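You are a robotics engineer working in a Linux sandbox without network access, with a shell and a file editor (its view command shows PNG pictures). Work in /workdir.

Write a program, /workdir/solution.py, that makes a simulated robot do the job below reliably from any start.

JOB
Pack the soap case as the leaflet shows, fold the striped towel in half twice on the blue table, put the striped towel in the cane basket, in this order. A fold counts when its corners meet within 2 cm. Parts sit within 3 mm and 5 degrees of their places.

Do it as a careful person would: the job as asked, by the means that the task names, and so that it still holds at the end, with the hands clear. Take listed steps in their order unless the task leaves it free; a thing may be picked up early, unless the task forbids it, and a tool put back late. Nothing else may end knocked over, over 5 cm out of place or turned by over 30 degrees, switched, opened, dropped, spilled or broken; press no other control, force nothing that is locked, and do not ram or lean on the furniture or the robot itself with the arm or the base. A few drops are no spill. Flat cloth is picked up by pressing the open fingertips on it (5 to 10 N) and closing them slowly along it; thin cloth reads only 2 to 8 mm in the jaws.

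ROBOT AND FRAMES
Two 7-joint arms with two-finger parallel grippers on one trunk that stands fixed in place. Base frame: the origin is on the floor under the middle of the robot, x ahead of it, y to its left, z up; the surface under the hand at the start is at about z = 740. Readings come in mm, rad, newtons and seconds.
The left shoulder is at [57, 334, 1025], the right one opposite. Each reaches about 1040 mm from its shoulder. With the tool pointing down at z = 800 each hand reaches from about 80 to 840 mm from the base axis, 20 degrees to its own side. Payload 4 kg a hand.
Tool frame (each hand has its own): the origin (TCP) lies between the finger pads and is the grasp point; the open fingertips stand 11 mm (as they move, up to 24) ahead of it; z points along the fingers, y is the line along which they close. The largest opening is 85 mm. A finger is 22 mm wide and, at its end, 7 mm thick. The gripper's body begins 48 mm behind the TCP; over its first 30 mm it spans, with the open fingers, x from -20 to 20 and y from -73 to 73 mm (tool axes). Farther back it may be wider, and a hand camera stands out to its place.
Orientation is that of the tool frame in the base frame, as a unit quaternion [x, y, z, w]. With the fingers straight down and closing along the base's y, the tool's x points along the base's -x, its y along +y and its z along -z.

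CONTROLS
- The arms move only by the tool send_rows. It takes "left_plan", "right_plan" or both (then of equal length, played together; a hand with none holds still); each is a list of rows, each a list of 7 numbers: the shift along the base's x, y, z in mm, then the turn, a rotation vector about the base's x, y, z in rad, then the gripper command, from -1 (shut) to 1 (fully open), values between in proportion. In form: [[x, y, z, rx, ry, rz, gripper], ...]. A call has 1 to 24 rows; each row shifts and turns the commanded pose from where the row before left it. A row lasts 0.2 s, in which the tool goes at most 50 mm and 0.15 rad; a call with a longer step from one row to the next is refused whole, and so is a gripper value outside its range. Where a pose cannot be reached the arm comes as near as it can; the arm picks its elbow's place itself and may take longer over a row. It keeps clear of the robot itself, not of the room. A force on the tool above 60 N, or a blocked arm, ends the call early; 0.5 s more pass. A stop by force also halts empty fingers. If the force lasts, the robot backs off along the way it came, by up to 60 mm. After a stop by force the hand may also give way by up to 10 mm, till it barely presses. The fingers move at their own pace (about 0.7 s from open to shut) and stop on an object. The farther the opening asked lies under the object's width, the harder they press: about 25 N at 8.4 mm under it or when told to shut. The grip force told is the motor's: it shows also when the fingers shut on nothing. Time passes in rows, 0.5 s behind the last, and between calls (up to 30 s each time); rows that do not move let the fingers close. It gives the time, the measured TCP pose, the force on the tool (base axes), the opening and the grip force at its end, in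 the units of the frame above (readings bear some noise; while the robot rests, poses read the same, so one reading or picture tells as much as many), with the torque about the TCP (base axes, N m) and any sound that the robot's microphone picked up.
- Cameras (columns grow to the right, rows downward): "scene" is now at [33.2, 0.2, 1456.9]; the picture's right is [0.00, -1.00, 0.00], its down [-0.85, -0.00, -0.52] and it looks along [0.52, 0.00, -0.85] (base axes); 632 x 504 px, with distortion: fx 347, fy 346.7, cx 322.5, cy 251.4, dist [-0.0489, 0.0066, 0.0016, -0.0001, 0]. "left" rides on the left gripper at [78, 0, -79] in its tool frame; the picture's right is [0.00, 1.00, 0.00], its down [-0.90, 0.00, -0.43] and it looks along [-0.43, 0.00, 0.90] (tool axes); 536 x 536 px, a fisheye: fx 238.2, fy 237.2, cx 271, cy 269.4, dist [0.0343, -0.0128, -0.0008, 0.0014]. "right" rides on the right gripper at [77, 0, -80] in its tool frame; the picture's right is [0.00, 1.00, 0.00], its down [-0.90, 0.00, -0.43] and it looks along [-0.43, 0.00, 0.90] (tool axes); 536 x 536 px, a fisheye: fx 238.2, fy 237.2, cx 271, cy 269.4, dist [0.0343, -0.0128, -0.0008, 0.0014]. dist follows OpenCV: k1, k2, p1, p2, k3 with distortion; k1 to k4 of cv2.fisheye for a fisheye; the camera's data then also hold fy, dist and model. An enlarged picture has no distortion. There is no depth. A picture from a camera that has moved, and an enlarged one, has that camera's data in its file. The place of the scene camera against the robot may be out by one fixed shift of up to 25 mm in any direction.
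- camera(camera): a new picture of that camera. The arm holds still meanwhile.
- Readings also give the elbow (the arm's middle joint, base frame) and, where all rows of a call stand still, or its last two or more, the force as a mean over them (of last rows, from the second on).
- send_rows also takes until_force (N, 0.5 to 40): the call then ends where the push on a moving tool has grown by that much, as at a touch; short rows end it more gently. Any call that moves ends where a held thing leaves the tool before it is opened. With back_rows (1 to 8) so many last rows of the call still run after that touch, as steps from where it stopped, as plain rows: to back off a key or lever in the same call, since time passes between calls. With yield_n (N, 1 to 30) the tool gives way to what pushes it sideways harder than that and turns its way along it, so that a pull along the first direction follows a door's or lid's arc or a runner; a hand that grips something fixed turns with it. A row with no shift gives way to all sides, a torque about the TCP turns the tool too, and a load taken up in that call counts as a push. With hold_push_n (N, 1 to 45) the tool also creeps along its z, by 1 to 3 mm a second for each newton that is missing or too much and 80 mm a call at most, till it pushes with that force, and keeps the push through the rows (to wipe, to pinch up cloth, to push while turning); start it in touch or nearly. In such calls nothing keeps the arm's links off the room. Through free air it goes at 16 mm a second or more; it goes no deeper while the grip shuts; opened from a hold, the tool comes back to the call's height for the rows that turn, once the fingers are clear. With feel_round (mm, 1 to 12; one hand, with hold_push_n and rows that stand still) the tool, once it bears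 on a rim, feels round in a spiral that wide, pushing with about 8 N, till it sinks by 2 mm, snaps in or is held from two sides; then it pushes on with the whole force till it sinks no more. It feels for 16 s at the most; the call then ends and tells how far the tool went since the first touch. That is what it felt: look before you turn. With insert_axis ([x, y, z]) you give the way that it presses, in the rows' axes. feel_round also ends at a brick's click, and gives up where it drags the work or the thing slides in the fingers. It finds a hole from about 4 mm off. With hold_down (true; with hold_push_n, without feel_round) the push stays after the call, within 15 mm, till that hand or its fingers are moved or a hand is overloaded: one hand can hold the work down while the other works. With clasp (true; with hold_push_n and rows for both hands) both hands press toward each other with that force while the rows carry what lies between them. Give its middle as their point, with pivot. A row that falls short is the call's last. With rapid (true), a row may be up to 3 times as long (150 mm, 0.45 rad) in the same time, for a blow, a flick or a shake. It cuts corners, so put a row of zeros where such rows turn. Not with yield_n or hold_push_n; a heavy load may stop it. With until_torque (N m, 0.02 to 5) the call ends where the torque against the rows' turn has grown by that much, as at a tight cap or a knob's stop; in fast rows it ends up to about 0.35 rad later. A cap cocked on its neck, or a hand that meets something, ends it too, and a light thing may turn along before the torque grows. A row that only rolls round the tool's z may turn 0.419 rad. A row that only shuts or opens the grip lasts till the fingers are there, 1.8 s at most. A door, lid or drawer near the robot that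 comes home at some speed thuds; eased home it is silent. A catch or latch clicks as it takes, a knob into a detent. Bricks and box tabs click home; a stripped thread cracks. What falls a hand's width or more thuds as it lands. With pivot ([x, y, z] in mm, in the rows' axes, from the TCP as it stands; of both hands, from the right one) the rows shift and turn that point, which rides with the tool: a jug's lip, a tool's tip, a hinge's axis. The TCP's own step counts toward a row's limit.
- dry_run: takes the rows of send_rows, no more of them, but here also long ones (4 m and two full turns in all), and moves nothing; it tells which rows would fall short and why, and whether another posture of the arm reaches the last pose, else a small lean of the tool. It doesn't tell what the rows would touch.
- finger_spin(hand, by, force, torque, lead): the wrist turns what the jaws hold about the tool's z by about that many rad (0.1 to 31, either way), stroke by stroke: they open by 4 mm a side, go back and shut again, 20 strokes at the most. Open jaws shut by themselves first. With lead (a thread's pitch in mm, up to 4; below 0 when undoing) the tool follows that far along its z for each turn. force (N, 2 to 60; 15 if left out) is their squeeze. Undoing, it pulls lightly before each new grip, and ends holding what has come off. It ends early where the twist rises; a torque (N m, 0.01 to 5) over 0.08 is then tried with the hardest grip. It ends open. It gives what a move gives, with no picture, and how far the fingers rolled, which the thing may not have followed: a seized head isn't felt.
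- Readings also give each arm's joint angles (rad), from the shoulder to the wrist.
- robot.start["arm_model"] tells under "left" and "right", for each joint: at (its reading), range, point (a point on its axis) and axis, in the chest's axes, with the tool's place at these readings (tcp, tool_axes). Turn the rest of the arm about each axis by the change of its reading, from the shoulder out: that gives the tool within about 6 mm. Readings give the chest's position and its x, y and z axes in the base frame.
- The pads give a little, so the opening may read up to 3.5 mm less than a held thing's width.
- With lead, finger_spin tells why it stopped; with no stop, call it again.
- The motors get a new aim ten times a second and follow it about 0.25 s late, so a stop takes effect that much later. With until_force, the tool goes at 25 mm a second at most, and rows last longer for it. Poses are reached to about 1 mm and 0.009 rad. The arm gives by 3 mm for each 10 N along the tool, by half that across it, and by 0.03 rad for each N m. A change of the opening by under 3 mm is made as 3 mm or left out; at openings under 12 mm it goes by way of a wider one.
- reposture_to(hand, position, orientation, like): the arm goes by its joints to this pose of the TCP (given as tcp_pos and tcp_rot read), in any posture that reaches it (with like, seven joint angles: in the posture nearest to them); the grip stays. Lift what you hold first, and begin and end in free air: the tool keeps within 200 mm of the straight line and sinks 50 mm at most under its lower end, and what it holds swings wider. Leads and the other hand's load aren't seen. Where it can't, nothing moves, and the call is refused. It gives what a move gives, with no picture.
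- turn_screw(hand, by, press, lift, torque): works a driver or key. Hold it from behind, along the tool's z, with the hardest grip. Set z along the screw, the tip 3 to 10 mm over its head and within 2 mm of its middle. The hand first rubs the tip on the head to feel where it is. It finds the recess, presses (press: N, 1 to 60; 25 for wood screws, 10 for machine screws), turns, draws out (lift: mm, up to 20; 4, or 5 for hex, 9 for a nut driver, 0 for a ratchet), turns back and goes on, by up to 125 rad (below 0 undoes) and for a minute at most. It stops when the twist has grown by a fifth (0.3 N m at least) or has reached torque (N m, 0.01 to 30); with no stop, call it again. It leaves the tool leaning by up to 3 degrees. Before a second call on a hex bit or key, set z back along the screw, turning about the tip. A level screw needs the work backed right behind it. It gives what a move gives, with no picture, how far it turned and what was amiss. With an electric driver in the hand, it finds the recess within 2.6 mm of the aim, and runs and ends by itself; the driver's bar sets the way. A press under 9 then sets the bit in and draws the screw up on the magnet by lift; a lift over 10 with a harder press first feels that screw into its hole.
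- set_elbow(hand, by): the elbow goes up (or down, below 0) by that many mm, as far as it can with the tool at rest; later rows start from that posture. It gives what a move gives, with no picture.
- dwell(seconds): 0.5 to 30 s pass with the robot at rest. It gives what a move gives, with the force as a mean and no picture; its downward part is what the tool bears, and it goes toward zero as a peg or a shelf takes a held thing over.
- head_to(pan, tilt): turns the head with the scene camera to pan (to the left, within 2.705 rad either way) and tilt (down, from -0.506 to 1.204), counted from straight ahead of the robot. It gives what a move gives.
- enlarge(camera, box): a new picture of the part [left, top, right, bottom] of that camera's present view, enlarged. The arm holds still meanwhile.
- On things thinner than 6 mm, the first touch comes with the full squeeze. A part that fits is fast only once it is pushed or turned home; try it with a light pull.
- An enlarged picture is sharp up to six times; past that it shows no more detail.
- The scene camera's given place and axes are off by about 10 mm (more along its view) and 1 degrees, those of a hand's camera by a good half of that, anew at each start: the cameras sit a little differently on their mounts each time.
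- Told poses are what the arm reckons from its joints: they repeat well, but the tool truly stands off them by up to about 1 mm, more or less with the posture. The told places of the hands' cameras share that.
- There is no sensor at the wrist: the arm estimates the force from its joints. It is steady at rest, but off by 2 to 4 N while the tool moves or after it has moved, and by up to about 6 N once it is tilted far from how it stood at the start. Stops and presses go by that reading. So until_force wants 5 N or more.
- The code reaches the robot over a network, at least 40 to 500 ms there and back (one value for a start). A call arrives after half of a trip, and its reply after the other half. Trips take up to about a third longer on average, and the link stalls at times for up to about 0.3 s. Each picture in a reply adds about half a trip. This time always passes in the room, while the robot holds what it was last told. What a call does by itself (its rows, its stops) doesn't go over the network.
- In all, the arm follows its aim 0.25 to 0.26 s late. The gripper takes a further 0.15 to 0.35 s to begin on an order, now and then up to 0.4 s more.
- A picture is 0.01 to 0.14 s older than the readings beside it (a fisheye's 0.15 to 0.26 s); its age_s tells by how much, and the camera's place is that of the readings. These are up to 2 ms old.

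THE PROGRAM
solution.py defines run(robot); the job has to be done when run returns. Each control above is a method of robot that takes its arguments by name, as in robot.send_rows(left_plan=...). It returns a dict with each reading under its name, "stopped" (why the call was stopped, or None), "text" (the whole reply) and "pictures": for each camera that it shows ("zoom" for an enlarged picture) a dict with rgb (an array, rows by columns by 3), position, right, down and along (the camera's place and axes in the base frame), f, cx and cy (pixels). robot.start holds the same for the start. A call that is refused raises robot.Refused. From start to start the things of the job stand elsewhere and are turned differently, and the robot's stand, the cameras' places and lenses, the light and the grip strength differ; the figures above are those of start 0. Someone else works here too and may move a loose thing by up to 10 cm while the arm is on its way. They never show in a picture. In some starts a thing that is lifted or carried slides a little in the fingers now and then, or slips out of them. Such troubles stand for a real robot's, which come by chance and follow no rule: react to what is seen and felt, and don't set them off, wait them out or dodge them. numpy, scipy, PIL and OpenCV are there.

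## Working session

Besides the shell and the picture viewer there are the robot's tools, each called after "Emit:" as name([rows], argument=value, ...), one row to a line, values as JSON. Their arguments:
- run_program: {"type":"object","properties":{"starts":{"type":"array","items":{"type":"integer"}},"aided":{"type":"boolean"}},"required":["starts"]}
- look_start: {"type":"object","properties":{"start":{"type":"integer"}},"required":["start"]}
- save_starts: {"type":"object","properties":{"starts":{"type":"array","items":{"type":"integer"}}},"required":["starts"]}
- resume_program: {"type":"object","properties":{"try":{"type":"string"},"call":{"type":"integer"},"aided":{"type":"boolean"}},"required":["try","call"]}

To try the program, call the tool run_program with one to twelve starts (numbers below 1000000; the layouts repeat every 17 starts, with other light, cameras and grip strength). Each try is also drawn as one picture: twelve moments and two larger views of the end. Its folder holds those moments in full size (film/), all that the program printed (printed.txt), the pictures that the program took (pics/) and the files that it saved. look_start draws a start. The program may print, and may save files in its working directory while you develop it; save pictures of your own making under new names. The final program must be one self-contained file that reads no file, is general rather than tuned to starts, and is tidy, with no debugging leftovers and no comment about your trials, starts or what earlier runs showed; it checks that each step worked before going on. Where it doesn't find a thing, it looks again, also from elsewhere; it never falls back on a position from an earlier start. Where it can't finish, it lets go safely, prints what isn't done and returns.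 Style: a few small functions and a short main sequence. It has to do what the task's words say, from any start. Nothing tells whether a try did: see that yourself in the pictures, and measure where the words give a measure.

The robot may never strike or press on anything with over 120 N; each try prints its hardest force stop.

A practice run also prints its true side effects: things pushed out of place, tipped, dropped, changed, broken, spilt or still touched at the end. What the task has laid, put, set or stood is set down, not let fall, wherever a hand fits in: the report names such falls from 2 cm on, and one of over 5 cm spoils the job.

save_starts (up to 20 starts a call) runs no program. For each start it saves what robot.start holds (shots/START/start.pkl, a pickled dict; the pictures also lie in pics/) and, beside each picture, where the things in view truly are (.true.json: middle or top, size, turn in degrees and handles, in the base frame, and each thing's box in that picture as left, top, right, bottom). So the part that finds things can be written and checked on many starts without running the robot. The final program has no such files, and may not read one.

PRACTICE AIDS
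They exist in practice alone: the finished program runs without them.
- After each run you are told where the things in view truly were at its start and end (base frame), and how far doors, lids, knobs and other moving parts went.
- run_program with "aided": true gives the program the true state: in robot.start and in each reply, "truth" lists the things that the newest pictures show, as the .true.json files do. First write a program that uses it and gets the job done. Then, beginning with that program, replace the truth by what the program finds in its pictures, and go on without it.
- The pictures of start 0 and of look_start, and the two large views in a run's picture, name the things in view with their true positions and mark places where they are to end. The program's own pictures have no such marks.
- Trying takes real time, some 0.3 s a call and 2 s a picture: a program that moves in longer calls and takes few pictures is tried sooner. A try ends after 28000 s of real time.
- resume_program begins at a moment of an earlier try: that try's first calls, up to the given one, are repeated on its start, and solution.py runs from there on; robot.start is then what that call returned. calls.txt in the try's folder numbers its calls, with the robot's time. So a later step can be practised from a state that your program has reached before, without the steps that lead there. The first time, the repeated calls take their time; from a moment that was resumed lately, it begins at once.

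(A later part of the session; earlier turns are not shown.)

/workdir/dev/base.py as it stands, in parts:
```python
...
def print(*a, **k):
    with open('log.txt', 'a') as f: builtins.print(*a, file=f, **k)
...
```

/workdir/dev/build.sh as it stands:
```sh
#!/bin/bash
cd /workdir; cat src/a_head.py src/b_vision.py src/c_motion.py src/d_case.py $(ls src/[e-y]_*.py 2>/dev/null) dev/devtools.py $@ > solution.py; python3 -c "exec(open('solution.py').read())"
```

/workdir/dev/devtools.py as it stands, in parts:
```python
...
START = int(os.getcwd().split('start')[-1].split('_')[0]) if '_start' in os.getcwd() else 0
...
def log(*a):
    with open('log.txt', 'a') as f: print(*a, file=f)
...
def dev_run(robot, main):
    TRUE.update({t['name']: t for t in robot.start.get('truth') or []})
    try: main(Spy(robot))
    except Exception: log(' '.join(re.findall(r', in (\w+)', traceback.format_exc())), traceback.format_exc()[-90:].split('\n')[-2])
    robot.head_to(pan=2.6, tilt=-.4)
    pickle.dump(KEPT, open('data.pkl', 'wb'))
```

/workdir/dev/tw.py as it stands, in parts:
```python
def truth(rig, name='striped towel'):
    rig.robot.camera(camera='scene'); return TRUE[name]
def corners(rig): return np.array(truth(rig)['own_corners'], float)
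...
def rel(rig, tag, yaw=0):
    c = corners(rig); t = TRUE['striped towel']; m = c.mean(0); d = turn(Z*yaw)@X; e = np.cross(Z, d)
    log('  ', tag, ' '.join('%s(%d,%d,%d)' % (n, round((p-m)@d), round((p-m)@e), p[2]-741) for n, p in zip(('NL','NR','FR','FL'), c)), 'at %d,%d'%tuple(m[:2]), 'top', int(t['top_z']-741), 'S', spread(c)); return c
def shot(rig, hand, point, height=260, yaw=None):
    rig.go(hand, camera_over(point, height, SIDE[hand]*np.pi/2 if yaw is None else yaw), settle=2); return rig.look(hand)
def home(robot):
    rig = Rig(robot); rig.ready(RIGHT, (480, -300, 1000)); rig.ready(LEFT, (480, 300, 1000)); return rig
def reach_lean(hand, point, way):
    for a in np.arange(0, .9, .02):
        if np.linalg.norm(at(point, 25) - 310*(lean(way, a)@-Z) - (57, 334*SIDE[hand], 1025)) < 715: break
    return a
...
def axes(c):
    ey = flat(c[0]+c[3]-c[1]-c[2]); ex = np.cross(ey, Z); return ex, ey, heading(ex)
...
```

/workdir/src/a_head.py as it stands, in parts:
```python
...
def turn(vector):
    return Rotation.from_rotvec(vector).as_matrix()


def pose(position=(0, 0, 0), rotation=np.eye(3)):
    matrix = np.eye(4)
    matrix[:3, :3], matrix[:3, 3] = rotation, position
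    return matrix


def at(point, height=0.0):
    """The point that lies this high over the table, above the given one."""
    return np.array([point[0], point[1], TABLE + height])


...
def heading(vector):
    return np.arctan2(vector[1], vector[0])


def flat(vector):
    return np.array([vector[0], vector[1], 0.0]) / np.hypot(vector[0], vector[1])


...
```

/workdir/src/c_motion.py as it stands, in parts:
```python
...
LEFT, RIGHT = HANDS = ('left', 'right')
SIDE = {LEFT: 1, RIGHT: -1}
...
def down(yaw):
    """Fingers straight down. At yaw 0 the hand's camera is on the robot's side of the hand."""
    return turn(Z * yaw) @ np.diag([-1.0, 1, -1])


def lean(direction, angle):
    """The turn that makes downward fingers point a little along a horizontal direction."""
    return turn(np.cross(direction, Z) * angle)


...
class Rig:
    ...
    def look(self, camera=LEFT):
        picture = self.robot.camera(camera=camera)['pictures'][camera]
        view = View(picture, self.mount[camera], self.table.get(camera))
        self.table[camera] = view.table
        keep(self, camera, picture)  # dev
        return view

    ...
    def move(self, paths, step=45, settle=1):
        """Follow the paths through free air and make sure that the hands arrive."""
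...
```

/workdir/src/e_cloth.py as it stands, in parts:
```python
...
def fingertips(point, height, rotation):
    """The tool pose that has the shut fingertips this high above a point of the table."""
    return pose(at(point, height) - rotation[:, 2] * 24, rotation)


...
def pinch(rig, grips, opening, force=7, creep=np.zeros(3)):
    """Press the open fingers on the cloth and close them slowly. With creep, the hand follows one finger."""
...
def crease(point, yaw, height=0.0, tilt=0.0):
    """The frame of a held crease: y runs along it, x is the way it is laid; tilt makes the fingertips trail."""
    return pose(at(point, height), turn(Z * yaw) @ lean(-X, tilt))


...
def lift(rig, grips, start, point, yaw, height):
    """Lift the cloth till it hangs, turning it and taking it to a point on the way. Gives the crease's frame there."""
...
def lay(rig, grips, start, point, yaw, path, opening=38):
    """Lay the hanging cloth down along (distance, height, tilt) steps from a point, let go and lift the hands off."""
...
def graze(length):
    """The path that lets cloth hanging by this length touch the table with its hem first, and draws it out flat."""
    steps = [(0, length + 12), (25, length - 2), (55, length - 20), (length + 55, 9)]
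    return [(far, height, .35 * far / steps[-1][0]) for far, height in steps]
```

Emit:
run_program(starts=[1020,1044,1065,1072,1091,1105,1127,1147,1162,1184,1191,1217], aided=true)

```text
start 1020: the program ran to its end; ended at 127 s after 47 calls; force stops 0; side effects: hamam towel is still touched; picture: runs/039_start1020/film.png
truly, at the start (base frame, mm): copper soap case middle [551.0, 253.0, 756.0], turned -86.0 degrees; soap strainer middle [434.0, 226.0, 761.0], turned -87.0 degrees; laurel soap middle [609.0, 495.0, 757.0], turned 88.0 degrees; rose soap middle [688.0, 474.0, 757.0], turned 161.0 degrees; pumice stone middle [716.0, 380.0, 757.0], turned -65.0 degrees; henna pot middle [366.0, 207.0, 757.0], turned 81.0 degrees; copper case lid middle [733.0, 247.0, 769.0], turned -90.0 degrees; striped towel middle [547.0, -65.0, 741.0], its own corners [[410.0, 145.0, 748.0], [401.0, -255.0, 741.0], [678.0, -271.0, 741.0], [686.0, 130.0, 741.0]], 100% lying open; blue table top [700.0, -20.0, 740.0], turned -90.0 degrees; hamam basket top [604.0, -418.0, 745.0], turned -89.0 degrees
truly, at the end (base frame, mm): copper soap case middle [551.0, 253.0, 756.0], turned -86.0 degrees; soap strainer middle [434.0, 226.0, 761.0], turned -87.0 degrees; laurel soap middle [609.0, 495.0, 757.0], turned 88.0 degrees; rose soap middle [688.0, 474.0, 757.0], turned 161.0 degrees; pumice stone middle [716.0, 380.0, 757.0], turned -65.0 degrees; henna pot middle [366.0, 207.0, 757.0], turned 81.0 degrees; copper case lid middle [733.0, 247.0, 769.0], turned -90.0 degrees; striped towel middle [612.0, 4.0, 908.0], its own corners [[598.0, 63.0, 927.0], [589.0, 44.0, 938.0], [593.0, 55.0, 933.0], [595.0, 50.0, 929.0]], 10% lying open; blue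 table top [700.0, -20.0, 740.0], turned -90.0 degrees; hamam basket top [604.0, -418.0, 745.0], turned -89.0 degrees; leaflet middle [904.0, 197.0, 873.0], turned -87.0 degrees

start 1044: the program ran to its end; ended at 55 s after 19 calls; force stops 0; side effects: none; picture: runs/039_start1044/film.png
truly, at the start (base frame, mm): copper soap case middle [597.0, 359.0, 756.0], turned -86.0 degrees; soap strainer middle [480.0, 360.0, 761.0], turned -109.0 degrees; laurel soap middle [562.0, 544.0, 757.0], turned 179.0 degrees; rose soap middle [734.0, 557.0, 757.0], turned 60.0 degrees; pumice stone middle [446.0, 528.0, 757.0], turned 8.0 degrees; henna pot middle [625.0, 553.0, 757.0], turned -151.0 degrees; copper case lid middle [732.0, 356.0, 769.0], turned -109.0 degrees; striped towel middle [600.0, 1.0, 741.0], its own corners [[441.0, 198.0, 741.0], [473.0, -202.0, 741.0], [750.0, -191.0, 741.0], [718.0, 209.0, 741.0]], 100% lying open; blue table top [750.0, 30.0, 740.0], turned -90.0 degrees; hamam basket top [680.0, -337.0, 745.0], turned -94.0 degrees
truly, at the end (base frame, mm): copper soap case middle [597.0, 359.0, 756.0], turned -86.0 degrees; soap strainer middle [480.0, 360.0, 761.0], turned -109.0 degrees; laurel soap middle [562.0, 544.0, 757.0], turned 179.0 degrees; rose soap middle [734.0, 557.0, 757.0], turned 60.0 degrees; pumice stone middle [446.0, 528.0, 757.0], turned 8.0 degrees; henna pot middle [625.0, 553.0, 757.0], turned -151.0 degrees; copper case lid middle [732.0, 356.0, 769.0], turned -109.0 degrees; striped towel middle [535.0, -3.0, 742.0], its own corners [[455.0, 202.0, 742.0], [484.0, -199.0, 742.0], [490.0, -208.0, 741.0], [460.0, 187.0, 741.0]], 53% lying open; blue table top [750.0, 30.0, 740.0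], turned -90.0 degrees; hamam basket top [680.0, -337.0, 745.0], turned -94.0 degrees; cane basket middle [680.0, -337.0, 760.0], turned -94.0 degrees

start 1065: the program ran to its end; ended at 146 s after 52 calls; force stops 0; side effects: none; picture: runs/039_start1065/film.png
truly, at the start (base frame, mm): copper soap case middle [589.0, 248.0, 756.0], turned -75.0 degrees; soap strainer middle [430.0, 254.0, 761.0], turned -122.0 degrees; laurel soap middle [397.0, 443.0, 757.0], turned -2.0 degrees; rose soap middle [580.0, 443.0, 757.0], turned -36.0 degrees; pumice stone middle [677.0, 500.0, 757.0], turned -173.0 degrees; henna pot middle [515.0, 385.0, 757.0], turned -86.0 degrees; copper case lid middle [729.0, 296.0, 769.0], turned 95.0 degrees; striped towel middle [579.0, -69.0, 741.0], its own corners [[418.0, 126.0, 741.0], [455.0, -274.0, 741.0], [731.0, -258.0, 741.0], [693.0, 140.0, 741.0]], 100% lying open; blue table top [700.0, -20.0, 740.0], turned -90.0 degrees; hamam basket top [615.0, -440.0, 745.0], turned -117.0 degrees
truly, at the end (base frame, mm): copper soap case middle [589.0, 248.0, 756.0], turned -75.0 degrees; soap strainer middle [430.0, 254.0, 761.0], turned -122.0 degrees; laurel soap middle [397.0, 443.0, 757.0], turned -2.0 degrees; rose soap middle [580.0, 443.0, 757.0], turned -36.0 degrees; pumice stone middle [677.0, 500.0, 757.0], turned -173.0 degrees; henna pot middle [515.0, 385.0, 757.0], turned -86.0 degrees; copper case lid middle [729.0, 296.0, 769.0], turned 95.0 degrees; striped towel middle [648.0, -467.0, 752.0], its own corners [[561.0, -367.0, 746.0], [605.0, -378.0, 748.0], [580.0, -383.0, 749.0], [581.0, -377.0, 748.0]], 27% lying open; blue table top [700.0, -20.0, 740.0], turned -90.0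 degrees; hamam basket top [617.0, -441.0, 745.0], turned -117.0 degrees; cane basket middle [617.0, -441.0, 760.0], turned -117.0 degrees

start 1072: the program ran to its end; ended at 58 s after 24 calls; force stops 0; side effects: hamam towel is still touched; picture: runs/039_start1072/film.png
truly, at the start (base frame, mm): copper soap case middle [564.0, 272.0, 756.0], turned -94.0 degrees; soap strainer middle [435.0, 306.0, 761.0], turned -103.0 degrees; laurel soap middle [773.0, 286.0, 757.0], turned 14.0 degrees; rose soap middle [566.0, 430.0, 757.0], turned -101.0 degrees; pumice stone middle [734.0, 439.0, 757.0], turned 49.0 degrees; henna pot middle [675.0, 502.0, 757.0], turned -1.0 degrees; copper case lid middle [678.0, 273.0, 769.0], turned -85.0 degrees; striped towel middle [596.0, -67.0, 741.0], its own corners [[427.0, 121.0, 741.0], [480.0, -277.0, 741.0], [756.0, -250.0, 741.0], [703.0, 147.0, 741.0]], 100% lying open; blue table top [700.0, -20.0, 740.0], turned -90.0 degrees; hamam basket top [542.0, -418.0, 745.0], turned -85.0 degrees; cane basket middle [542.0, -418.0, 760.0], turned -85.0 degrees; leaflet middle [914.0, 294.0, 873.0], turned -92.0 degrees
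truly, at the end (base frame, mm): copper soap case middle [564.0, 272.0, 756.0], turned -94.0 degrees; soap strainer middle [435.0, 306.0, 761.0], turned -103.0 degrees; laurel soap middle [773.0, 286.0, 757.0], turned 14.0 degrees; rose soap middle [566.0, 430.0, 757.0], turned -101.0 degrees; pumice stone middle [734.0, 439.0, 757.0], turned 49.0 degrees; henna pot middle [675.0, 502.0, 757.0], turned -1.0 degrees; copper case lid middle [678.0, 273.0, 769.0], turned -85.0 degrees; striped towel middle [539.0, -73.0, 759.0], its own corners [[451.0, 85.0, 742.0], [491.0, -228.0, 742.0], [497.0, -239.0, 741.0], [456.0, 73.0, 741.0]], 43% lying open; blue table top [700.0, -20.0, 740.0], turned -90.0 degrees; hamam basket top [542.0, -418.0, 745.0], turned -85.0 degrees; cane basket middle [542.0, -418.0, 760.0], turned -85.0 degrees

start 1091: the program ran to its end; ended at 127 s after 46 calls; force stops 0; side effects: hamam towel is still touched; picture: runs/039_start1091/film.png
truly, at the start (base frame, mm): copper soap case middle [598.0, 331.0, 756.0], turned -93.0 degrees; soap strainer middle [463.0, 303.0, 761.0], turned 115.0 degrees; laurel soap middle [531.0, 466.0, 757.0], turned -72.0 degrees; rose soap middle [513.0, 555.0, 757.0], turned -40.0 degrees; pumice stone middle [610.0, 552.0, 757.0], turned 90.0 degrees; henna pot middle [443.0, 484.0, 757.0], turned 111.0 degrees; copper case lid middle [746.0, 337.0, 769.0], turned -100.0 degrees; striped towel middle [653.0, -6.0, 741.0], its own corners [[502.0, 197.0, 741.0], [518.0, -204.0, 741.0], [796.0, -203.0, 741.0], [779.0, 198.0, 741.0]], 100% lying open; blue table top [750.0, 30.0, 740.0], turned -90.0 degrees; hamam basket top [573.0, -345.0, 745.0], turned -84.0 degrees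; leaflet middle [922.0, 396.0, 873.0], turned -91.0 degrees
truly, at the end (base frame, mm): copper soap case middle [598.0, 331.0, 756.0], turned -93.0 degrees; soap strainer middle [463.0, 303.0, 761.0], turned 115.0 degrees; laurel soap middle [531.0, 466.0, 757.0], turned -72.0 degrees; rose soap middle [513.0, 555.0, 757.0], turned -40.0 degrees; pumice stone middle [610.0, 552.0, 757.0], turned 90.0 degrees; henna pot middle [443.0, 484.0, 757.0], turned 111.0 degrees; copper case lid middle [746.0, 337.0, 769.0], turned -100.0 degrees; striped towel middle [616.0, -4.0, 920.0], its own corners [[573.0, 14.0, 873.0], [566.0, 28.0, 963.0], [570.0, 37.0, 911.0], [571.0, 35.0, 906.0]], 9% lying open; blue table top [750.0, 30.0, 740.0], turned -90.0 degrees; hamam basket top [573.0, -345.0, 745.0], turned -84.0 degrees; cane basket middle [573.0, -345.0, 760.0], turned -84.0 degrees

start 1105: the program ran to its end; ended at 125 s after 59 calls; force stops 0; side effects: none; picture: runs/039_start1105/film.png
truly, at the start (base frame, mm): copper soap case middle [551.0, 253.0, 756.0], turned -86.0 degrees; soap strainer middle [434.0, 226.0, 761.0], turned -87.0 degrees; laurel soap middle [609.0, 495.0, 757.0], turned 88.0 degrees; rose soap middle [688.0, 474.0, 757.0], turned 161.0 degrees; pumice stone middle [716.0, 380.0, 757.0], turned -65.0 degrees; henna pot middle [366.0, 207.0, 757.0], turned 81.0 degrees; copper case lid middle [733.0, 247.0, 769.0], turned -90.0 degrees; striped towel middle [547.0, -65.0, 741.0], its own corners [[410.0, 145.0, 748.0], [401.0, -255.0, 741.0], [678.0, -271.0, 741.0], [686.0, 130.0, 741.0]], 100% lying open; blue table top [700.0, -20.0, 740.0], turned -90.0 degrees; hamam basket top [604.0, -418.0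, 745.0], turned -89.0 degrees
truly, at the end (base frame, mm): copper soap case middle [551.0, 253.0, 756.0], turned -86.0 degrees; soap strainer middle [434.0, 226.0, 761.0], turned -87.0 degrees; laurel soap middle [609.0, 495.0, 757.0], turned 88.0 degrees; rose soap middle [688.0, 474.0, 757.0], turned 161.0 degrees; pumice stone middle [716.0, 380.0, 757.0], turned -65.0 degrees; henna pot middle [366.0, 207.0, 757.0], turned 81.0 degrees; copper case lid middle [733.0, 247.0, 769.0], turned -90.0 degrees; striped towel middle [655.0, -415.0, 756.0], its own corners [[574.0, -355.0, 795.0], [592.0, -374.0, 752.0], [572.0, -360.0, 767.0], [574.0, -357.0, 783.0]], 23% lying open; blue table top [700.0, -20.0, 740.0], turned -90.0 degrees; hamam basket top [610.0, -450.0, 745.0], turned -80.0 degrees; cane basket middle [610.0, -450.0, 760.0], turned -80.0 degrees; leaflet middle [904.0, 197.0, 873.0], turned -87.0 degrees

start 1127: the program ran to its end; ended at 42 s after 16 calls; force stops 0; side effects: none; picture: runs/039_start1127/film.png
truly, at the start (base frame, mm): copper soap case middle [550.0, 194.0, 756.0], turned 87.0 degrees; soap strainer middle [416.0, 240.0, 761.0], turned -97.0 degrees; laurel soap middle [443.0, 425.0, 757.0], turned -107.0 degrees; rose soap middle [628.0, 340.0, 757.0], turned -164.0 degrees; pumice stone middle [716.0, 350.0, 757.0], turned -43.0 degrees; henna pot middle [512.0, 373.0, 757.0], turned 172.0 degrees; copper case lid middle [685.0, 169.0, 769.0], turned -70.0 degrees; striped towel middle [536.0, -146.0, 741.0], its own corners [[374.0, 48.0, 741.0], [412.0, -351.0, 741.0], [689.0, -335.0, 741.0], [649.0, 63.0, 741.0]], 100% lying open; blue table top [700.0, -120.0, 740.0], turned -90.0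 degrees; hamam basket top [624.0, -521.0, 745.0], turned -67.0 degrees; cane basket middle [624.0, -521.0, 760.0], turned -67.0 degrees
truly, at the end (base frame, mm): copper soap case middle [550.0, 194.0, 756.0], turned 87.0 degrees; soap strainer middle [416.0, 240.0, 761.0], turned -97.0 degrees; laurel soap middle [443.0, 425.0, 757.0], turned -107.0 degrees; rose soap middle [628.0, 340.0, 757.0], turned -164.0 degrees; pumice stone middle [716.0, 350.0, 757.0], turned -43.0 degrees; henna pot middle [512.0, 373.0, 757.0], turned 172.0 degrees; copper case lid middle [685.0, 169.0, 769.0], turned -70.0 degrees; striped towel middle [535.0, -147.0, 742.0], its own corners [[452.0, 56.0, 742.0], [487.0, -343.0, 742.0], [493.0, -354.0, 741.0], [458.0, 43.0, 741.0]], 54% lying open; blue table top [700.0, -120.0, 740.0], turned -90.0 degrees; hamam basket top [624.0, -521.0, 745.0], turned -67.0 degrees; leaflet middle [906.0, 73.0, 873.0], turned -97.0 degrees; cane basket middle [624.0, -521.0, 760.0], turned -67.0 degrees

start 1147: the program ran to its end; ended at 58 s after 24 calls; force stops 0; side effects: hamam towel is still touched; picture: runs/039_start1147/film.png
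truly, at the start (base frame, mm): copper soap case middle [539.0, 154.0, 756.0], turned -87.0 degrees; soap strainer middle [435.0, 165.0, 761.0], turned -97.0 degrees; laurel soap middle [749.0, 412.0, 757.0], turned -21.0 degrees; rose soap middle [604.0, 386.0, 757.0], turned 101.0 degrees; pumice stone middle [540.0, 321.0, 757.0], turned -22.0 degrees; henna pot middle [666.0, 335.0, 757.0], turned 7.0 degrees; copper case lid middle [674.0, 178.0, 769.0], turned -83.0 degrees; striped towel middle [560.0, -150.0, 741.0], its own corners [[393.0, 40.0, 741.0], [441.0, -358.0, 741.0], [718.0, -335.0, 741.0], [669.0, 63.0, 741.0]], 100% lying open; blue table top [700.0, -120.0, 740.0], turned -90.0 degrees; hamam basket top [581.0, -533.0, 745.0], turned -73.0 degrees; cane basket middle [581.0, -533.0, 760.0], turned -73.0 degrees
truly, at the end (base frame, mm): copper soap case middle [539.0, 154.0, 756.0], turned -87.0 degrees; soap strainer middle [435.0, 165.0, 761.0], turned -97.0 degrees; laurel soap middle [749.0, 412.0, 757.0], turned -21.0 degrees; rose soap middle [604.0, 386.0, 757.0], turned 101.0 degrees; pumice stone middle [540.0, 321.0, 757.0], turned -22.0 degrees; henna pot middle [666.0, 335.0, 757.0], turned 7.0 degrees; copper case lid middle [674.0, 178.0, 769.0], turned -83.0 degrees; striped towel middle [537.0, -148.0, 782.0], its own corners [[454.0, -34.0, 742.0], [483.0, -258.0, 742.0], [487.0, -266.0, 741.0], [461.0, -48.0, 741.0]], 32% lying open; blue table top [700.0, -120.0, 740.0], turned -90.0 degrees; hamam basket top [581.0, -533.0, 745.0], turned -73.0 degrees; leaflet middle [882.0, 113.0, 873.0], turned -97.0 degrees; cane basket middle [581.0, -533.0, 760.0], turned -73.0 degrees

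start 1162: the program ran to its end; ended at 59 s after 19 calls; force stops 0; side effects: none; picture: runs/039_start1162/film.png
truly, at the start (base frame, mm): copper soap case middle [564.0, 241.0, 756.0], turned -85.0 degrees; soap strainer middle [410.0, 264.0, 761.0], turned -81.0 degrees; laurel soap middle [719.0, 509.0, 757.0], turned 87.0 degrees; rose soap middle [678.0, 423.0, 757.0], turned 146.0 degrees; pumice stone middle [522.0, 395.0, 757.0], turned 14.0 degrees; henna pot middle [439.0, 457.0, 757.0], turned 161.0 degrees; copper case lid middle [727.0, 264.0, 769.0], turned -77.0 degrees; striped towel middle [563.0, -69.0, 741.0], its own corners [[407.0, 130.0, 741.0], [433.0, -270.0, 741.0], [710.0, -263.0, 741.0], [685.0, 137.0, 741.0]], 100% lying open; blue table top [700.0, -20.0, 740.0], turned -90.0 degrees; hamam basket top [618.0, -430.0, 745.0], turned -64.0 degrees; cane basket middle [618.0, -430.0, 760.0], turned -64.0 degrees
truly, at the end (base frame, mm): copper soap case middle [564.0, 241.0, 756.0], turned -85.0 degrees; soap strainer middle [410.0, 264.0, 761.0], turned -81.0 degrees; laurel soap middle [719.0, 509.0, 757.0], turned 87.0 degrees; rose soap middle [678.0, 423.0, 757.0], turned 146.0 degrees; pumice stone middle [522.0, 395.0, 757.0], turned 14.0 degrees; henna pot middle [439.0, 457.0, 757.0], turned 161.0 degrees; copper case lid middle [727.0, 264.0, 769.0], turned -77.0 degrees; striped towel middle [536.0, -69.0, 742.0], its own corners [[459.0, 136.0, 742.0], [482.0, -265.0, 742.0], [487.0, -274.0, 741.0], [464.0, 122.0, 741.0]], 54% lying open; blue table top [700.0, -20.0, 740.0], turned -90.0 degrees; hamam basket top [618.0, -430.0, 745.0], turned -64.0 degrees; cane basket middle [618.0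, -430.0, 760.0], turned -64.0 degrees

start 1184: the program ran to its end; ended at 134 s after 61 calls; force stops 0; side effects: none; picture: runs/039_start1184/film.png
truly, at the start (base frame, mm): copper soap case middle [589.0, 248.0, 756.0], turned -75.0 degrees; soap strainer middle [430.0, 254.0, 761.0], turned -122.0 degrees; laurel soap middle [397.0, 443.0, 757.0], turned -2.0 degrees; rose soap middle [580.0, 443.0, 757.0], turned -36.0 degrees; pumice stone middle [677.0, 500.0, 757.0], turned -173.0 degrees; henna pot middle [515.0, 385.0, 757.0], turned -86.0 degrees; copper case lid middle [729.0, 296.0, 769.0], turned 95.0 degrees; striped towel middle [579.0, -69.0, 741.0], its own corners [[418.0, 126.0, 741.0], [455.0, -274.0, 741.0], [731.0, -258.0, 741.0], [693.0, 140.0, 741.0]], 100% lying open; blue table top [700.0, -20.0, 740.0], turned -90.0 degrees; hamam basket top [615.0, -440.0, 745.0], turned -117.0 degrees
truly, at the end (base frame, mm): copper soap case middle [589.0, 248.0, 756.0], turned -75.0 degrees; soap strainer middle [430.0, 254.0, 761.0], turned -122.0 degrees; laurel soap middle [397.0, 443.0, 757.0], turned -2.0 degrees; rose soap middle [580.0, 443.0, 757.0], turned -36.0 degrees; pumice stone middle [677.0, 500.0, 757.0], turned -173.0 degrees; henna pot middle [515.0, 385.0, 757.0], turned -86.0 degrees; copper case lid middle [729.0, 296.0, 769.0], turned 95.0 degrees; striped towel middle [603.0, -427.0, 753.0], its own corners [[616.0, -347.0, 746.0], [536.0, -342.0, 746.0], [532.0, -351.0, 746.0], [577.0, -379.0, 746.0]], 24% lying open; blue table top [700.0, -20.0, 740.0], turned -90.0 degrees; hamam basket top [611.0, -438.0, 745.0], turned -117.0 degrees; cane basket middle [611.0, -438.0, 760.0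], turned -117.0 degrees

start 1191: the program ran to its end; ended at 124 s after 60 calls; force stops 0; side effects: none; picture: runs/039_start1191/film.png
truly, at the start (base frame, mm): copper soap case middle [564.0, 272.0, 756.0], turned -94.0 degrees; soap strainer middle [435.0, 306.0, 761.0], turned -103.0 degrees; laurel soap middle [773.0, 286.0, 757.0], turned 14.0 degrees; rose soap middle [566.0, 430.0, 757.0], turned -101.0 degrees; pumice stone middle [734.0, 439.0, 757.0], turned 49.0 degrees; henna pot middle [675.0, 502.0, 757.0], turned -1.0 degrees; copper case lid middle [678.0, 273.0, 769.0], turned -85.0 degrees; striped towel middle [596.0, -67.0, 741.0], its own corners [[427.0, 121.0, 741.0], [480.0, -277.0, 741.0], [756.0, -250.0, 741.0], [703.0, 147.0, 741.0]], 100% lying open; blue table top [700.0, -20.0, 740.0], turned -90.0 degrees; hamam basket top [542.0, -418.0, 745.0], turned -85.0 degrees; leaflet middle [914.0, 294.0, 873.0], turned -92.0 degrees
truly, at the end (base frame, mm): copper soap case middle [564.0, 272.0, 756.0], turned -94.0 degrees; soap strainer middle [435.0, 306.0, 761.0], turned -103.0 degrees; laurel soap middle [773.0, 286.0, 757.0], turned 14.0 degrees; rose soap middle [566.0, 430.0, 757.0], turned -101.0 degrees; pumice stone middle [734.0, 439.0, 757.0], turned 49.0 degrees; henna pot middle [675.0, 502.0, 757.0], turned -1.0 degrees; copper case lid middle [678.0, 273.0, 769.0], turned -85.0 degrees; striped towel middle [522.0, -412.0, 751.0], its own corners [[431.0, -342.0, 746.0], [427.0, -367.0, 749.0], [441.0, -355.0, 749.0], [428.0, -363.0, 748.0]], 26% lying open; blue table top [700.0, -20.0, 740.0], turned -90.0 degrees; hamam basket top [542.0, -418.0, 745.0], turned -85.0 degrees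; cane basket middle [542.0, -418.0, 760.0], turned -85.0 degrees; leaflet middle [914.0, 294.0, 873.0], turned -92.0 degrees

start 1217: the program ran to its end; ended at 144 s after 60 calls; force stops 0; side effects: none; picture: runs/039_start1217/film.png
truly, at the start (base frame, mm): copper soap case middle [564.0, 225.0, 756.0], turned -99.0 degrees; soap strainer middle [462.0, 183.0, 761.0], turned -91.0 degrees; laurel soap middle [552.0, 416.0, 757.0], turned 91.0 degrees; rose soap middle [751.0, 452.0, 757.0], turned -118.0 degrees; pumice stone middle [632.0, 416.0, 757.0], turned -155.0 degrees; henna pot middle [432.0, 358.0, 757.0], turned 63.0 degrees; copper case lid middle [709.0, 248.0, 769.0], turned -86.0 degrees; striped towel middle [599.0, -112.0, 741.0], its own corners [[462.0, 100.0, 741.0], [453.0, -301.0, 741.0], [729.0, -318.0, 741.0], [739.0, 83.0, 741.0]], 100% lying open; blue table top [700.0, -70.0, 740.0], turned -90.0 degrees; hamam basket top [562.0, -477.0, 745.0], turned -104.0 degrees; cane basket middle [562.0, -477.0, 760.0], turned -104.0 degrees; leaflet middle [913.0, 255.0, 873.0], turned -95.0 degrees
truly, at the end (base frame, mm): copper soap case middle [564.0, 225.0, 756.0], turned -99.0 degrees; soap strainer middle [462.0, 183.0, 761.0], turned -91.0 degrees; laurel soap middle [552.0, 416.0, 757.0], turned 91.0 degrees; rose soap middle [751.0, 452.0, 757.0], turned -118.0 degrees; pumice stone middle [632.0, 416.0, 757.0], turned -155.0 degrees; henna pot middle [432.0, 358.0, 757.0], turned 63.0 degrees; copper case lid middle [709.0, 248.0, 769.0], turned -86.0 degrees; striped towel middle [612.0, -497.0, 753.0], its own corners [[542.0, -388.0, 746.0], [579.0, -410.0, 751.0], [569.0, -400.0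, 749.0], [538.0, -407.0, 748.0]], 26% lying open; blue table top [700.0, -70.0, 740.0], turned -90.0 degrees; hamam basket top [564.0, -477.0, 745.0], turned -104.0 degrees; cane basket middle [564.0, -477.0, 760.0], turned -104.0 degrees; leaflet middle [913.0, 255.0, 873.0], turned -95.0 degrees
```

```bash
cd /workdir && cat > dev/logs.sh <<'E'
#!/bin/bash
for d in $(ls -d /workdir/runs/$1_start* | sort -t t -k3 -V); do echo "== ${d##*start}"; grep -v "${2:-zzzz}" $d/log.txt | cut -c1-${3:-330}; done
E
chmod +x dev/logs.sh; dev/logs.sh 039 "fold1\|hang2"
```

```text
== 1020
V 0
   pinch (2.5, 28.8) (2.5, 28.8)
   pinch (4.5, 3.3) (3.2, 28.9)
   fold2 NL(1,9,0) NR(-1,-6,5) FR(0,1,3) FL(1,-5,2) at 446,53 top 30 S 16
   pushed NL(1,9,0) NR(-1,-6,5) FR(-1,1,3) FL(0,-5,2) at 446,53 top 30 S 16
   pinch (8.8, 28.6)
   grasp NL(-1,9,0) NR(-1,-6,4) FR(-1,1,3) FL(2,-4,1) at 515,55 top 37 S 16
  WHY every row is in reach
      right [606.  24. 967.] [607.  27. 976.] [ 0.46  0.97 -0.43  0.62  0.35  1.6   0.87]
dev_run main ends carry move <run_path>.Trouble: the right hand did not get to its place
== 1044
V 1
   pinch (2.6, 21.3) (2.6, 21.4)
  WHY every row is in reach
      left [461.  -2. 840.] [461. -10. 774.] [ 0.62  0.72 -0.1   1.51  0.06  0.93 -0.76]
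      right [606.  -1. 839.] [605.   0. 773.] [ 0.48  1.22 -0.09  0.46 -0.02  1.69 -0.44]
dev_run main short2 pinch move <run_path>.Trouble: the left hand did not get to its place
== 1065
V 2
   pinch (2.3, 20.5) (2.3, 18.7)
   pinch (2.7, 3.4) (3.1, 20.5)
   fold2 NL(-8,-2,0) NR(13,11,2) FR(-4,-4,3) FL(0,-5,2) at 449,54 top 26 S 25
   pushed NL(-9,-2,0) NR(13,11,1) FR(-5,-4,3) FL(0,-4,2) at 449,54 top 26 S 26
   pinch (4.0, 20.9)
   grasp NL(-10,-2,0) NR(18,10,2) FR(-6,-4,3) FL(-2,-4,2) at 454,53 top 42 S 31
   END NL(-23,-1,5) NR(22,9,7) FR(2,-7,8) FL(0,-1,7) at 581,-376 top 40 S 45
== 1072
V 3
   pinch (2.5, 26.4) (2.5, 26.7)
   pinch (2.5, 26.8) (4.3, 4.4)
  WHY every row is in reach
      left [464. -83. 821.] [421.  69. 969.] [ 0.75  0.86 -0.07  1.29  0.05  1.   -0.9 ]
      right [609. -65. 825.] [419. -80. 968.] [ 0.35  1.14 -0.22  0.7   0.12  1.56 -0.35]
dev_run main short2 lift carry move <run_path>.Trouble: the left hand did not get to its place
== 1091
V 4
   pinch (2.4, 31.7) (2.4, 30.1)
   pinch (2.0, 31.6) (3.3, 31.9)
   fold2 NL(0,12,0) NR(0,-8,5) FR(0,0,3) FL(0,-4,2) at 447,55 top 31 S 21
   pinch (11.7, 26.4)
   tube NL(-1,12,0) NR(3,-6,5) FR(-2,0,3) FL(0,-6,2) at 448,56 top 37 S 19
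   shifted NL(1,16,0) NR(-1,-19,5) FR(-1,3,3) FL(0,-1,2) at 450,63 top 41 S 35
   free NL(2,15,0) NR(0,-14,5) FR(-1,2,3) FL(0,-2,2) at 452,68 top 41 S 29
   pinch (7.9, 27.1)
   grasp NL(-11,14,0) NR(16,-5,14) FR(-3,-5,21) FL(-1,-4,15) at 479,50 top 55 S 36
  WHY every row is in reach
      right [605.  13. 984.] [606.  18. 993.] [ 0.44  0.94 -0.46  0.63  0.37  1.63  0.87]
dev_run main ends carry move <run_path>.Trouble: the right hand did not get to its place
== 1105
V 5
   pinch (2.4, 43.2) (2.4, 43.8)
   pinch (2.0, 43.8) (2.8, 44.2)
   fold2 NL(1,9,0) NR(1,-5,5) FR(-2,-1,3) FL(0,-4,2) at 449,55 top 21 S 15
   pinch (6.4, 8.8)
   tube NL(2,10,0) NR(2,-6,5) FR(-2,-2,3) FL(0,-2,2) at 453,60 top 40 S 18
   shifted NL(1,12,0) NR(1,-8,4) FR(-3,-3,2) FL(0,-1,2) at 452,59 top 44 S 20
   free NL(0,11,0) NR(3,-5,4) FR(-4,-3,2) FL(0,-2,2) at 451,53 top 21 S 17
   pinch (4.0, 5.7)
   grasp NL(-2,11,0) NR(9,-5,5) FR(-5,-4,2) FL(-2,-2,2) at 447,50 top 31 S 20
   END NL(-4,7,54) NR(14,-13,11) FR(-6,2,26) FL(-4,5,42) at 578,-361 top 54 S 50
== 1127
V 6
   pinch (2.3, 38.6) (2.3, 38.6)
  WHY every row is in reach
      left [ 460. -144.  842.] [ 461. -155.  774.] [ 0.83  0.93 -0.07  1.05  0.04  1.17 -0.92]
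      right [ 606. -143.  838.] [ 605. -143.  773.] [ 0.27  1.01 -0.09  0.92  0.02  1.45 -0.24]
dev_run main short2 pinch move <run_path>.Trouble: the left hand did not get to its place
== 1147
V 7
   pinch (2.5, 35.5) (2.5, 31.4)
   pinch (1.9, 35.0) (3.1, 34.3)
  WHY every row is in reach
      left [ 458. -151.  868.] [421.  69. 969.] [ 0.84  0.92 -0.07  1.    0.04  1.24 -0.89]
      right [ 603. -145.  876.] [419. -80. 968.] [ 0.21  0.98 -0.21  0.89  0.1   1.52 -0.33]
dev_run main short2 lift carry move <run_path>.Trouble: the left hand did not get to its place
== 1162
V 8
   pinch (2.4, 24.8) (2.4, 24.7)
  WHY every row is in reach
      left [462. -68. 841.] [462. -75. 774.] [ 0.74  0.81 -0.05  1.32  0.03  1.03 -0.79]
      right [606. -68. 838.] [606. -68. 773.] [ 0.38  1.09 -0.08  0.74 -0.01  1.55 -0.35]
dev_run main short2 pinch move <run_path>.Trouble: the left hand did not get to its place
== 1184
V 9
   pinch (2.5, 39.2) (2.5, 38.8)
   pinch (2.0, 38.6) (2.8, 38.9)
   fold2 NL(1,14,0) NR(-1,-9,5) FR(-1,0,3) FL(1,-6,1) at 450,60 top 33 S 24
   pinch (3.5, 38.5)
   tube NL(2,17,0) NR(0,-11,5) FR(-4,-4,2) FL(1,-3,1) at 450,61 top 41 S 29
   shifted NL(2,18,0) NR(0,-12,5) FR(-4,-4,1) FL(1,-2,1) at 447,61 top 43 S 29
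   free NL(3,16,0) NR(1,-10,4) FR(-5,-4,2) FL(2,-2,1) at 451,74 top 26 S 26
   pinch (7.2, 15.8)
   grasp NL(-3,15,0) NR(6,-8,12) FR(-2,-4,13) FL(0,-2,3) at 504,62 top 41 S 27
   hang3 NL(0,17,166) NR(-2,-13,190) FR(-1,-7,172) FL(2,2,173) at 580,64 top 237 S 38
   laid NL(22,30,5) NR(-14,-12,13) FR(-25,-15,9) FL(17,-3,5) at 582,-360 top 56 S 65
   END NL(42,30,5) NR(-32,-2,5) FR(-31,-12,5) FL(21,-16,5) at 565,-354 top 36 S 84
== 1191
V 10
   pinch (2.4, 35.3) (2.4, 36.2)
   pinch (2.0, 36.1) (3.2, 35.8)
   fold2 NL(2,14,0) NR(-1,-8,5) FR(0,-1,2) FL(0,-6,1) at 447,50 top 30 S 23
   pinch (12.4, 32.8)
   tube NL(0,14,0) NR(1,-8,5) FR(-1,0,2) FL(-1,-6,1) at 449,52 top 39 S 23
   shifted NL(1,14,0) NR(0,-8,5) FR(-1,0,3) FL(-1,-5,1) at 450,61 top 40 S 23
   free NL(2,13,0) NR(0,-8,4) FR(-1,0,2) FL(-2,-6,1) at 455,70 top 27 S 21
   pinch (6.0, 23.6)
   grasp NL(-4,13,13) NR(11,-9,10) FR(2,-1,9) FL(-8,-3,2) at 508,70 top 36 S 27
   hang3 NL(-4,12,223) NR(3,-9,216) FR(7,1,217) FL(-6,-5,207) at 587,67 top 251 S 23
   laid NL(-2,15,17) NR(1,-12,14) FR(8,1,13) FL(-7,-4,6) at 469,-355 top 48 S 27
    stop stopped in row 3 (right hand): the held thing left the tool; the comma
   END NL(1,15,5) NR(-6,-10,8) FR(9,1,8) FL(-4,-6,7) at 431,-356 top 37 S 25
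== 1217
V 11
   pinch (4.4, 2.6) (4.4, 2.7)
   pinch (2.4, 21.7) (4.4, 5.5)
   fold2 NL(2,17,0) NR(0,-10,4) FR(-2,-4,2) FL(1,-2,1) at 452,60 top 28 S 27
   pinch (7.1, 19.1)
   tube NL(2,16,0) NR(0,-10,4) FR(-3,-4,2) FL(0,-2,1) at 458,62 top 41 S 25
   shifted NL(2,13,0) NR(0,-9,5) FR(-3,-3,2) FL(0,-2,2) at 459,69 top 41 S 23
   free NL(0,10,0) NR(2,-6,4) FR(-3,-3,2) FL(0,-1,2) at 458,66 top 39 S 17
   pinch (4.1, 21.8)
   grasp NL(-4,10,0) NR(10,-4,5) FR(-2,-2,3) FL(-4,-4,2) at 455,62 top 33 S 21
   END NL(-18,9,5) NR(23,-3,10) FR(11,4,8) FL(-17,-10,7) at 557,-401 top 47 S 43
```

```bash
cd /workdir
cat >> dev/tw.py <<'E'
def approach2(rig, grips, ey):
    rig.move({h: [pose(at(g[:3, 3]+Y*130*SIDE[h], 140), down(2.4*SIDE[h])), pose(at(g[:3, 3]+Y*130*SIDE[h], 140), g[:3, :3])] for h, g in grips.items()}, settle=0)
def long1(rig, psi, edge, wipe):
    c = corners(rig); ex, ey, yaw = axes(c); nl, nr, fr, fl = c
    N, F = (nl+nr)/2+ex*20, (fl+fr)/2; way = flat(F-N); yaw = heading(way); a = reach_lean(LEFT, F, way)
    grips = {LEFT: fingertips(F, 0, lean(way, a)@down(yaw+np.pi)), RIGHT: fingertips(N, 0, down(yaw-np.pi))}
    approach2(rig, grips, ey); pinch(rig, grips, 50); start = crease((N+F)/2, yaw-np.pi/2); to = at((edge+215+20, start[1, 3]+(45 if psi > 0 else 10)))-turn(Z*psi)@X*225
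    lift(rig, grips, start, to, psi, 200); rel(rig, 'hang1 lean %.2f' % a, psi)
    lay(rig, grips, start, to, psi, [(-60,200,0),(-60,140,0),(150,100,.1),(225,10,.1)] if wipe else [(0,195,0),(25,181,0),(55,163,0),(225,10,.1)]); return rel(rig, 'fold1', psi)
def long2(rig, c, near, edge, ot=4, tx=190, gap=2.5, two=False):
    nl, nr, fr, fl = c; ey = flat(fr+fl-nr-nl); ex = np.cross(ey, Z); yaw = heading(ex); M = c.mean(0); mid = ((nr+fr)/2)@ey; far = LEFT if near == RIGHT else RIGHT; s = SIDE[near]
    A = ex*(((nl+fl)/2)@ex+(14 if two else 6-gap-11))+ey*(mid-6*two); B = ex*(M@ex+tx)+ey*(mid+ot)
    grips = {near: fingertips(A, 0, down(yaw+np.pi)), far: fingertips(B, 0, lean(-ex, .08)@down(yaw+np.pi))}
    approach2(rig, grips, ey); pinch(rig, grips, 66 if two else 48, 11 if two else 7); rig.look(near)
    start = crease((A+B)/2, yaw+s*np.pi/2); to = (edge+50, M[1]); lift(rig, grips, start, to, 0, 140); rel(rig, 'hang2')
    lay(rig, grips, start, to, 0, graze(120)); return rel(rig, 'fold2')
E
cat > dev/m2.py <<'E'
def main(robot):
    rig = home(robot); V = START//17 % 12; log('V', V); edge = truth(rig, 'blue table')['top'][0]-340
    near = HANDS[V % 2]
    c = long1(rig, -SIDE[near]*.25, edge, V//2 % 2); shot(rig, LEFT, c.mean(0)+X*60)
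    c = long2(rig, c, near, edge, ot=[4, 4, -3][V//4], two=V//4 == 1); shot(rig, LEFT, c.mean(0)+X*60-Y*90*SIDE[near])
def run(robot): dev_run(robot, main)
E
dev/build.sh dev/tw.py dev/m2.py; python3 -c "
for V,l in enumerate([0,7,11,1,3,0,5,8,6,11,1,10]): print(1224+V*17+l, end=', ')"; grep -h "table top" /dev/null; python3 - <<'E'
import json,glob
for f in sorted(glob.glob('/workdir/shots/*/pics/*scene.true.json'))[:17]:
    t=json.load(open(f)); t=t if isinstance(t,list) else t.get('things',t)
    for x in t:
        if x['name']=='blue table': print(x['top'][:2],x['size'],end='; ')
E
```

```text
1224, 1248, 1269, 1276, 1295, 1309, 1331, 1351, 1366, 1388, 1395, 1421, [700.0, -20.0] [1180.0, 680.0]; [700.0, -20.0] [1180.0, 680.0]; [700.0, -70.0] [1180.0, 680.0]; [700.0, -20.0] [1180.0, 680.0]; [700.0, -20.0] [1180.0, 680.0]; [700.0, 30.0] [1180.0, 680.0]; [750.0, -20.0] [1180.0, 680.0]; [750.0, -20.0] [1180.0, 680.0]; [700.0, -20.0] [1180.0, 680.0]; [750.0, -70.0] [1180.0, 680.0]; [750.0, 30.0] [1180.0, 680.0]; [750.0, -70.0] [1180.0, 680.0]; [700.0, -120.0] [1180.0, 680.0]; [700.0, -20.0] [1180.0, 680.0]; [750.0, 30.0] [1180.0, 680.0]; [700.0, -120.0] [1180.0, 680.0]; [750.0, -70.0] [1180.0, 680.0]; 
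```

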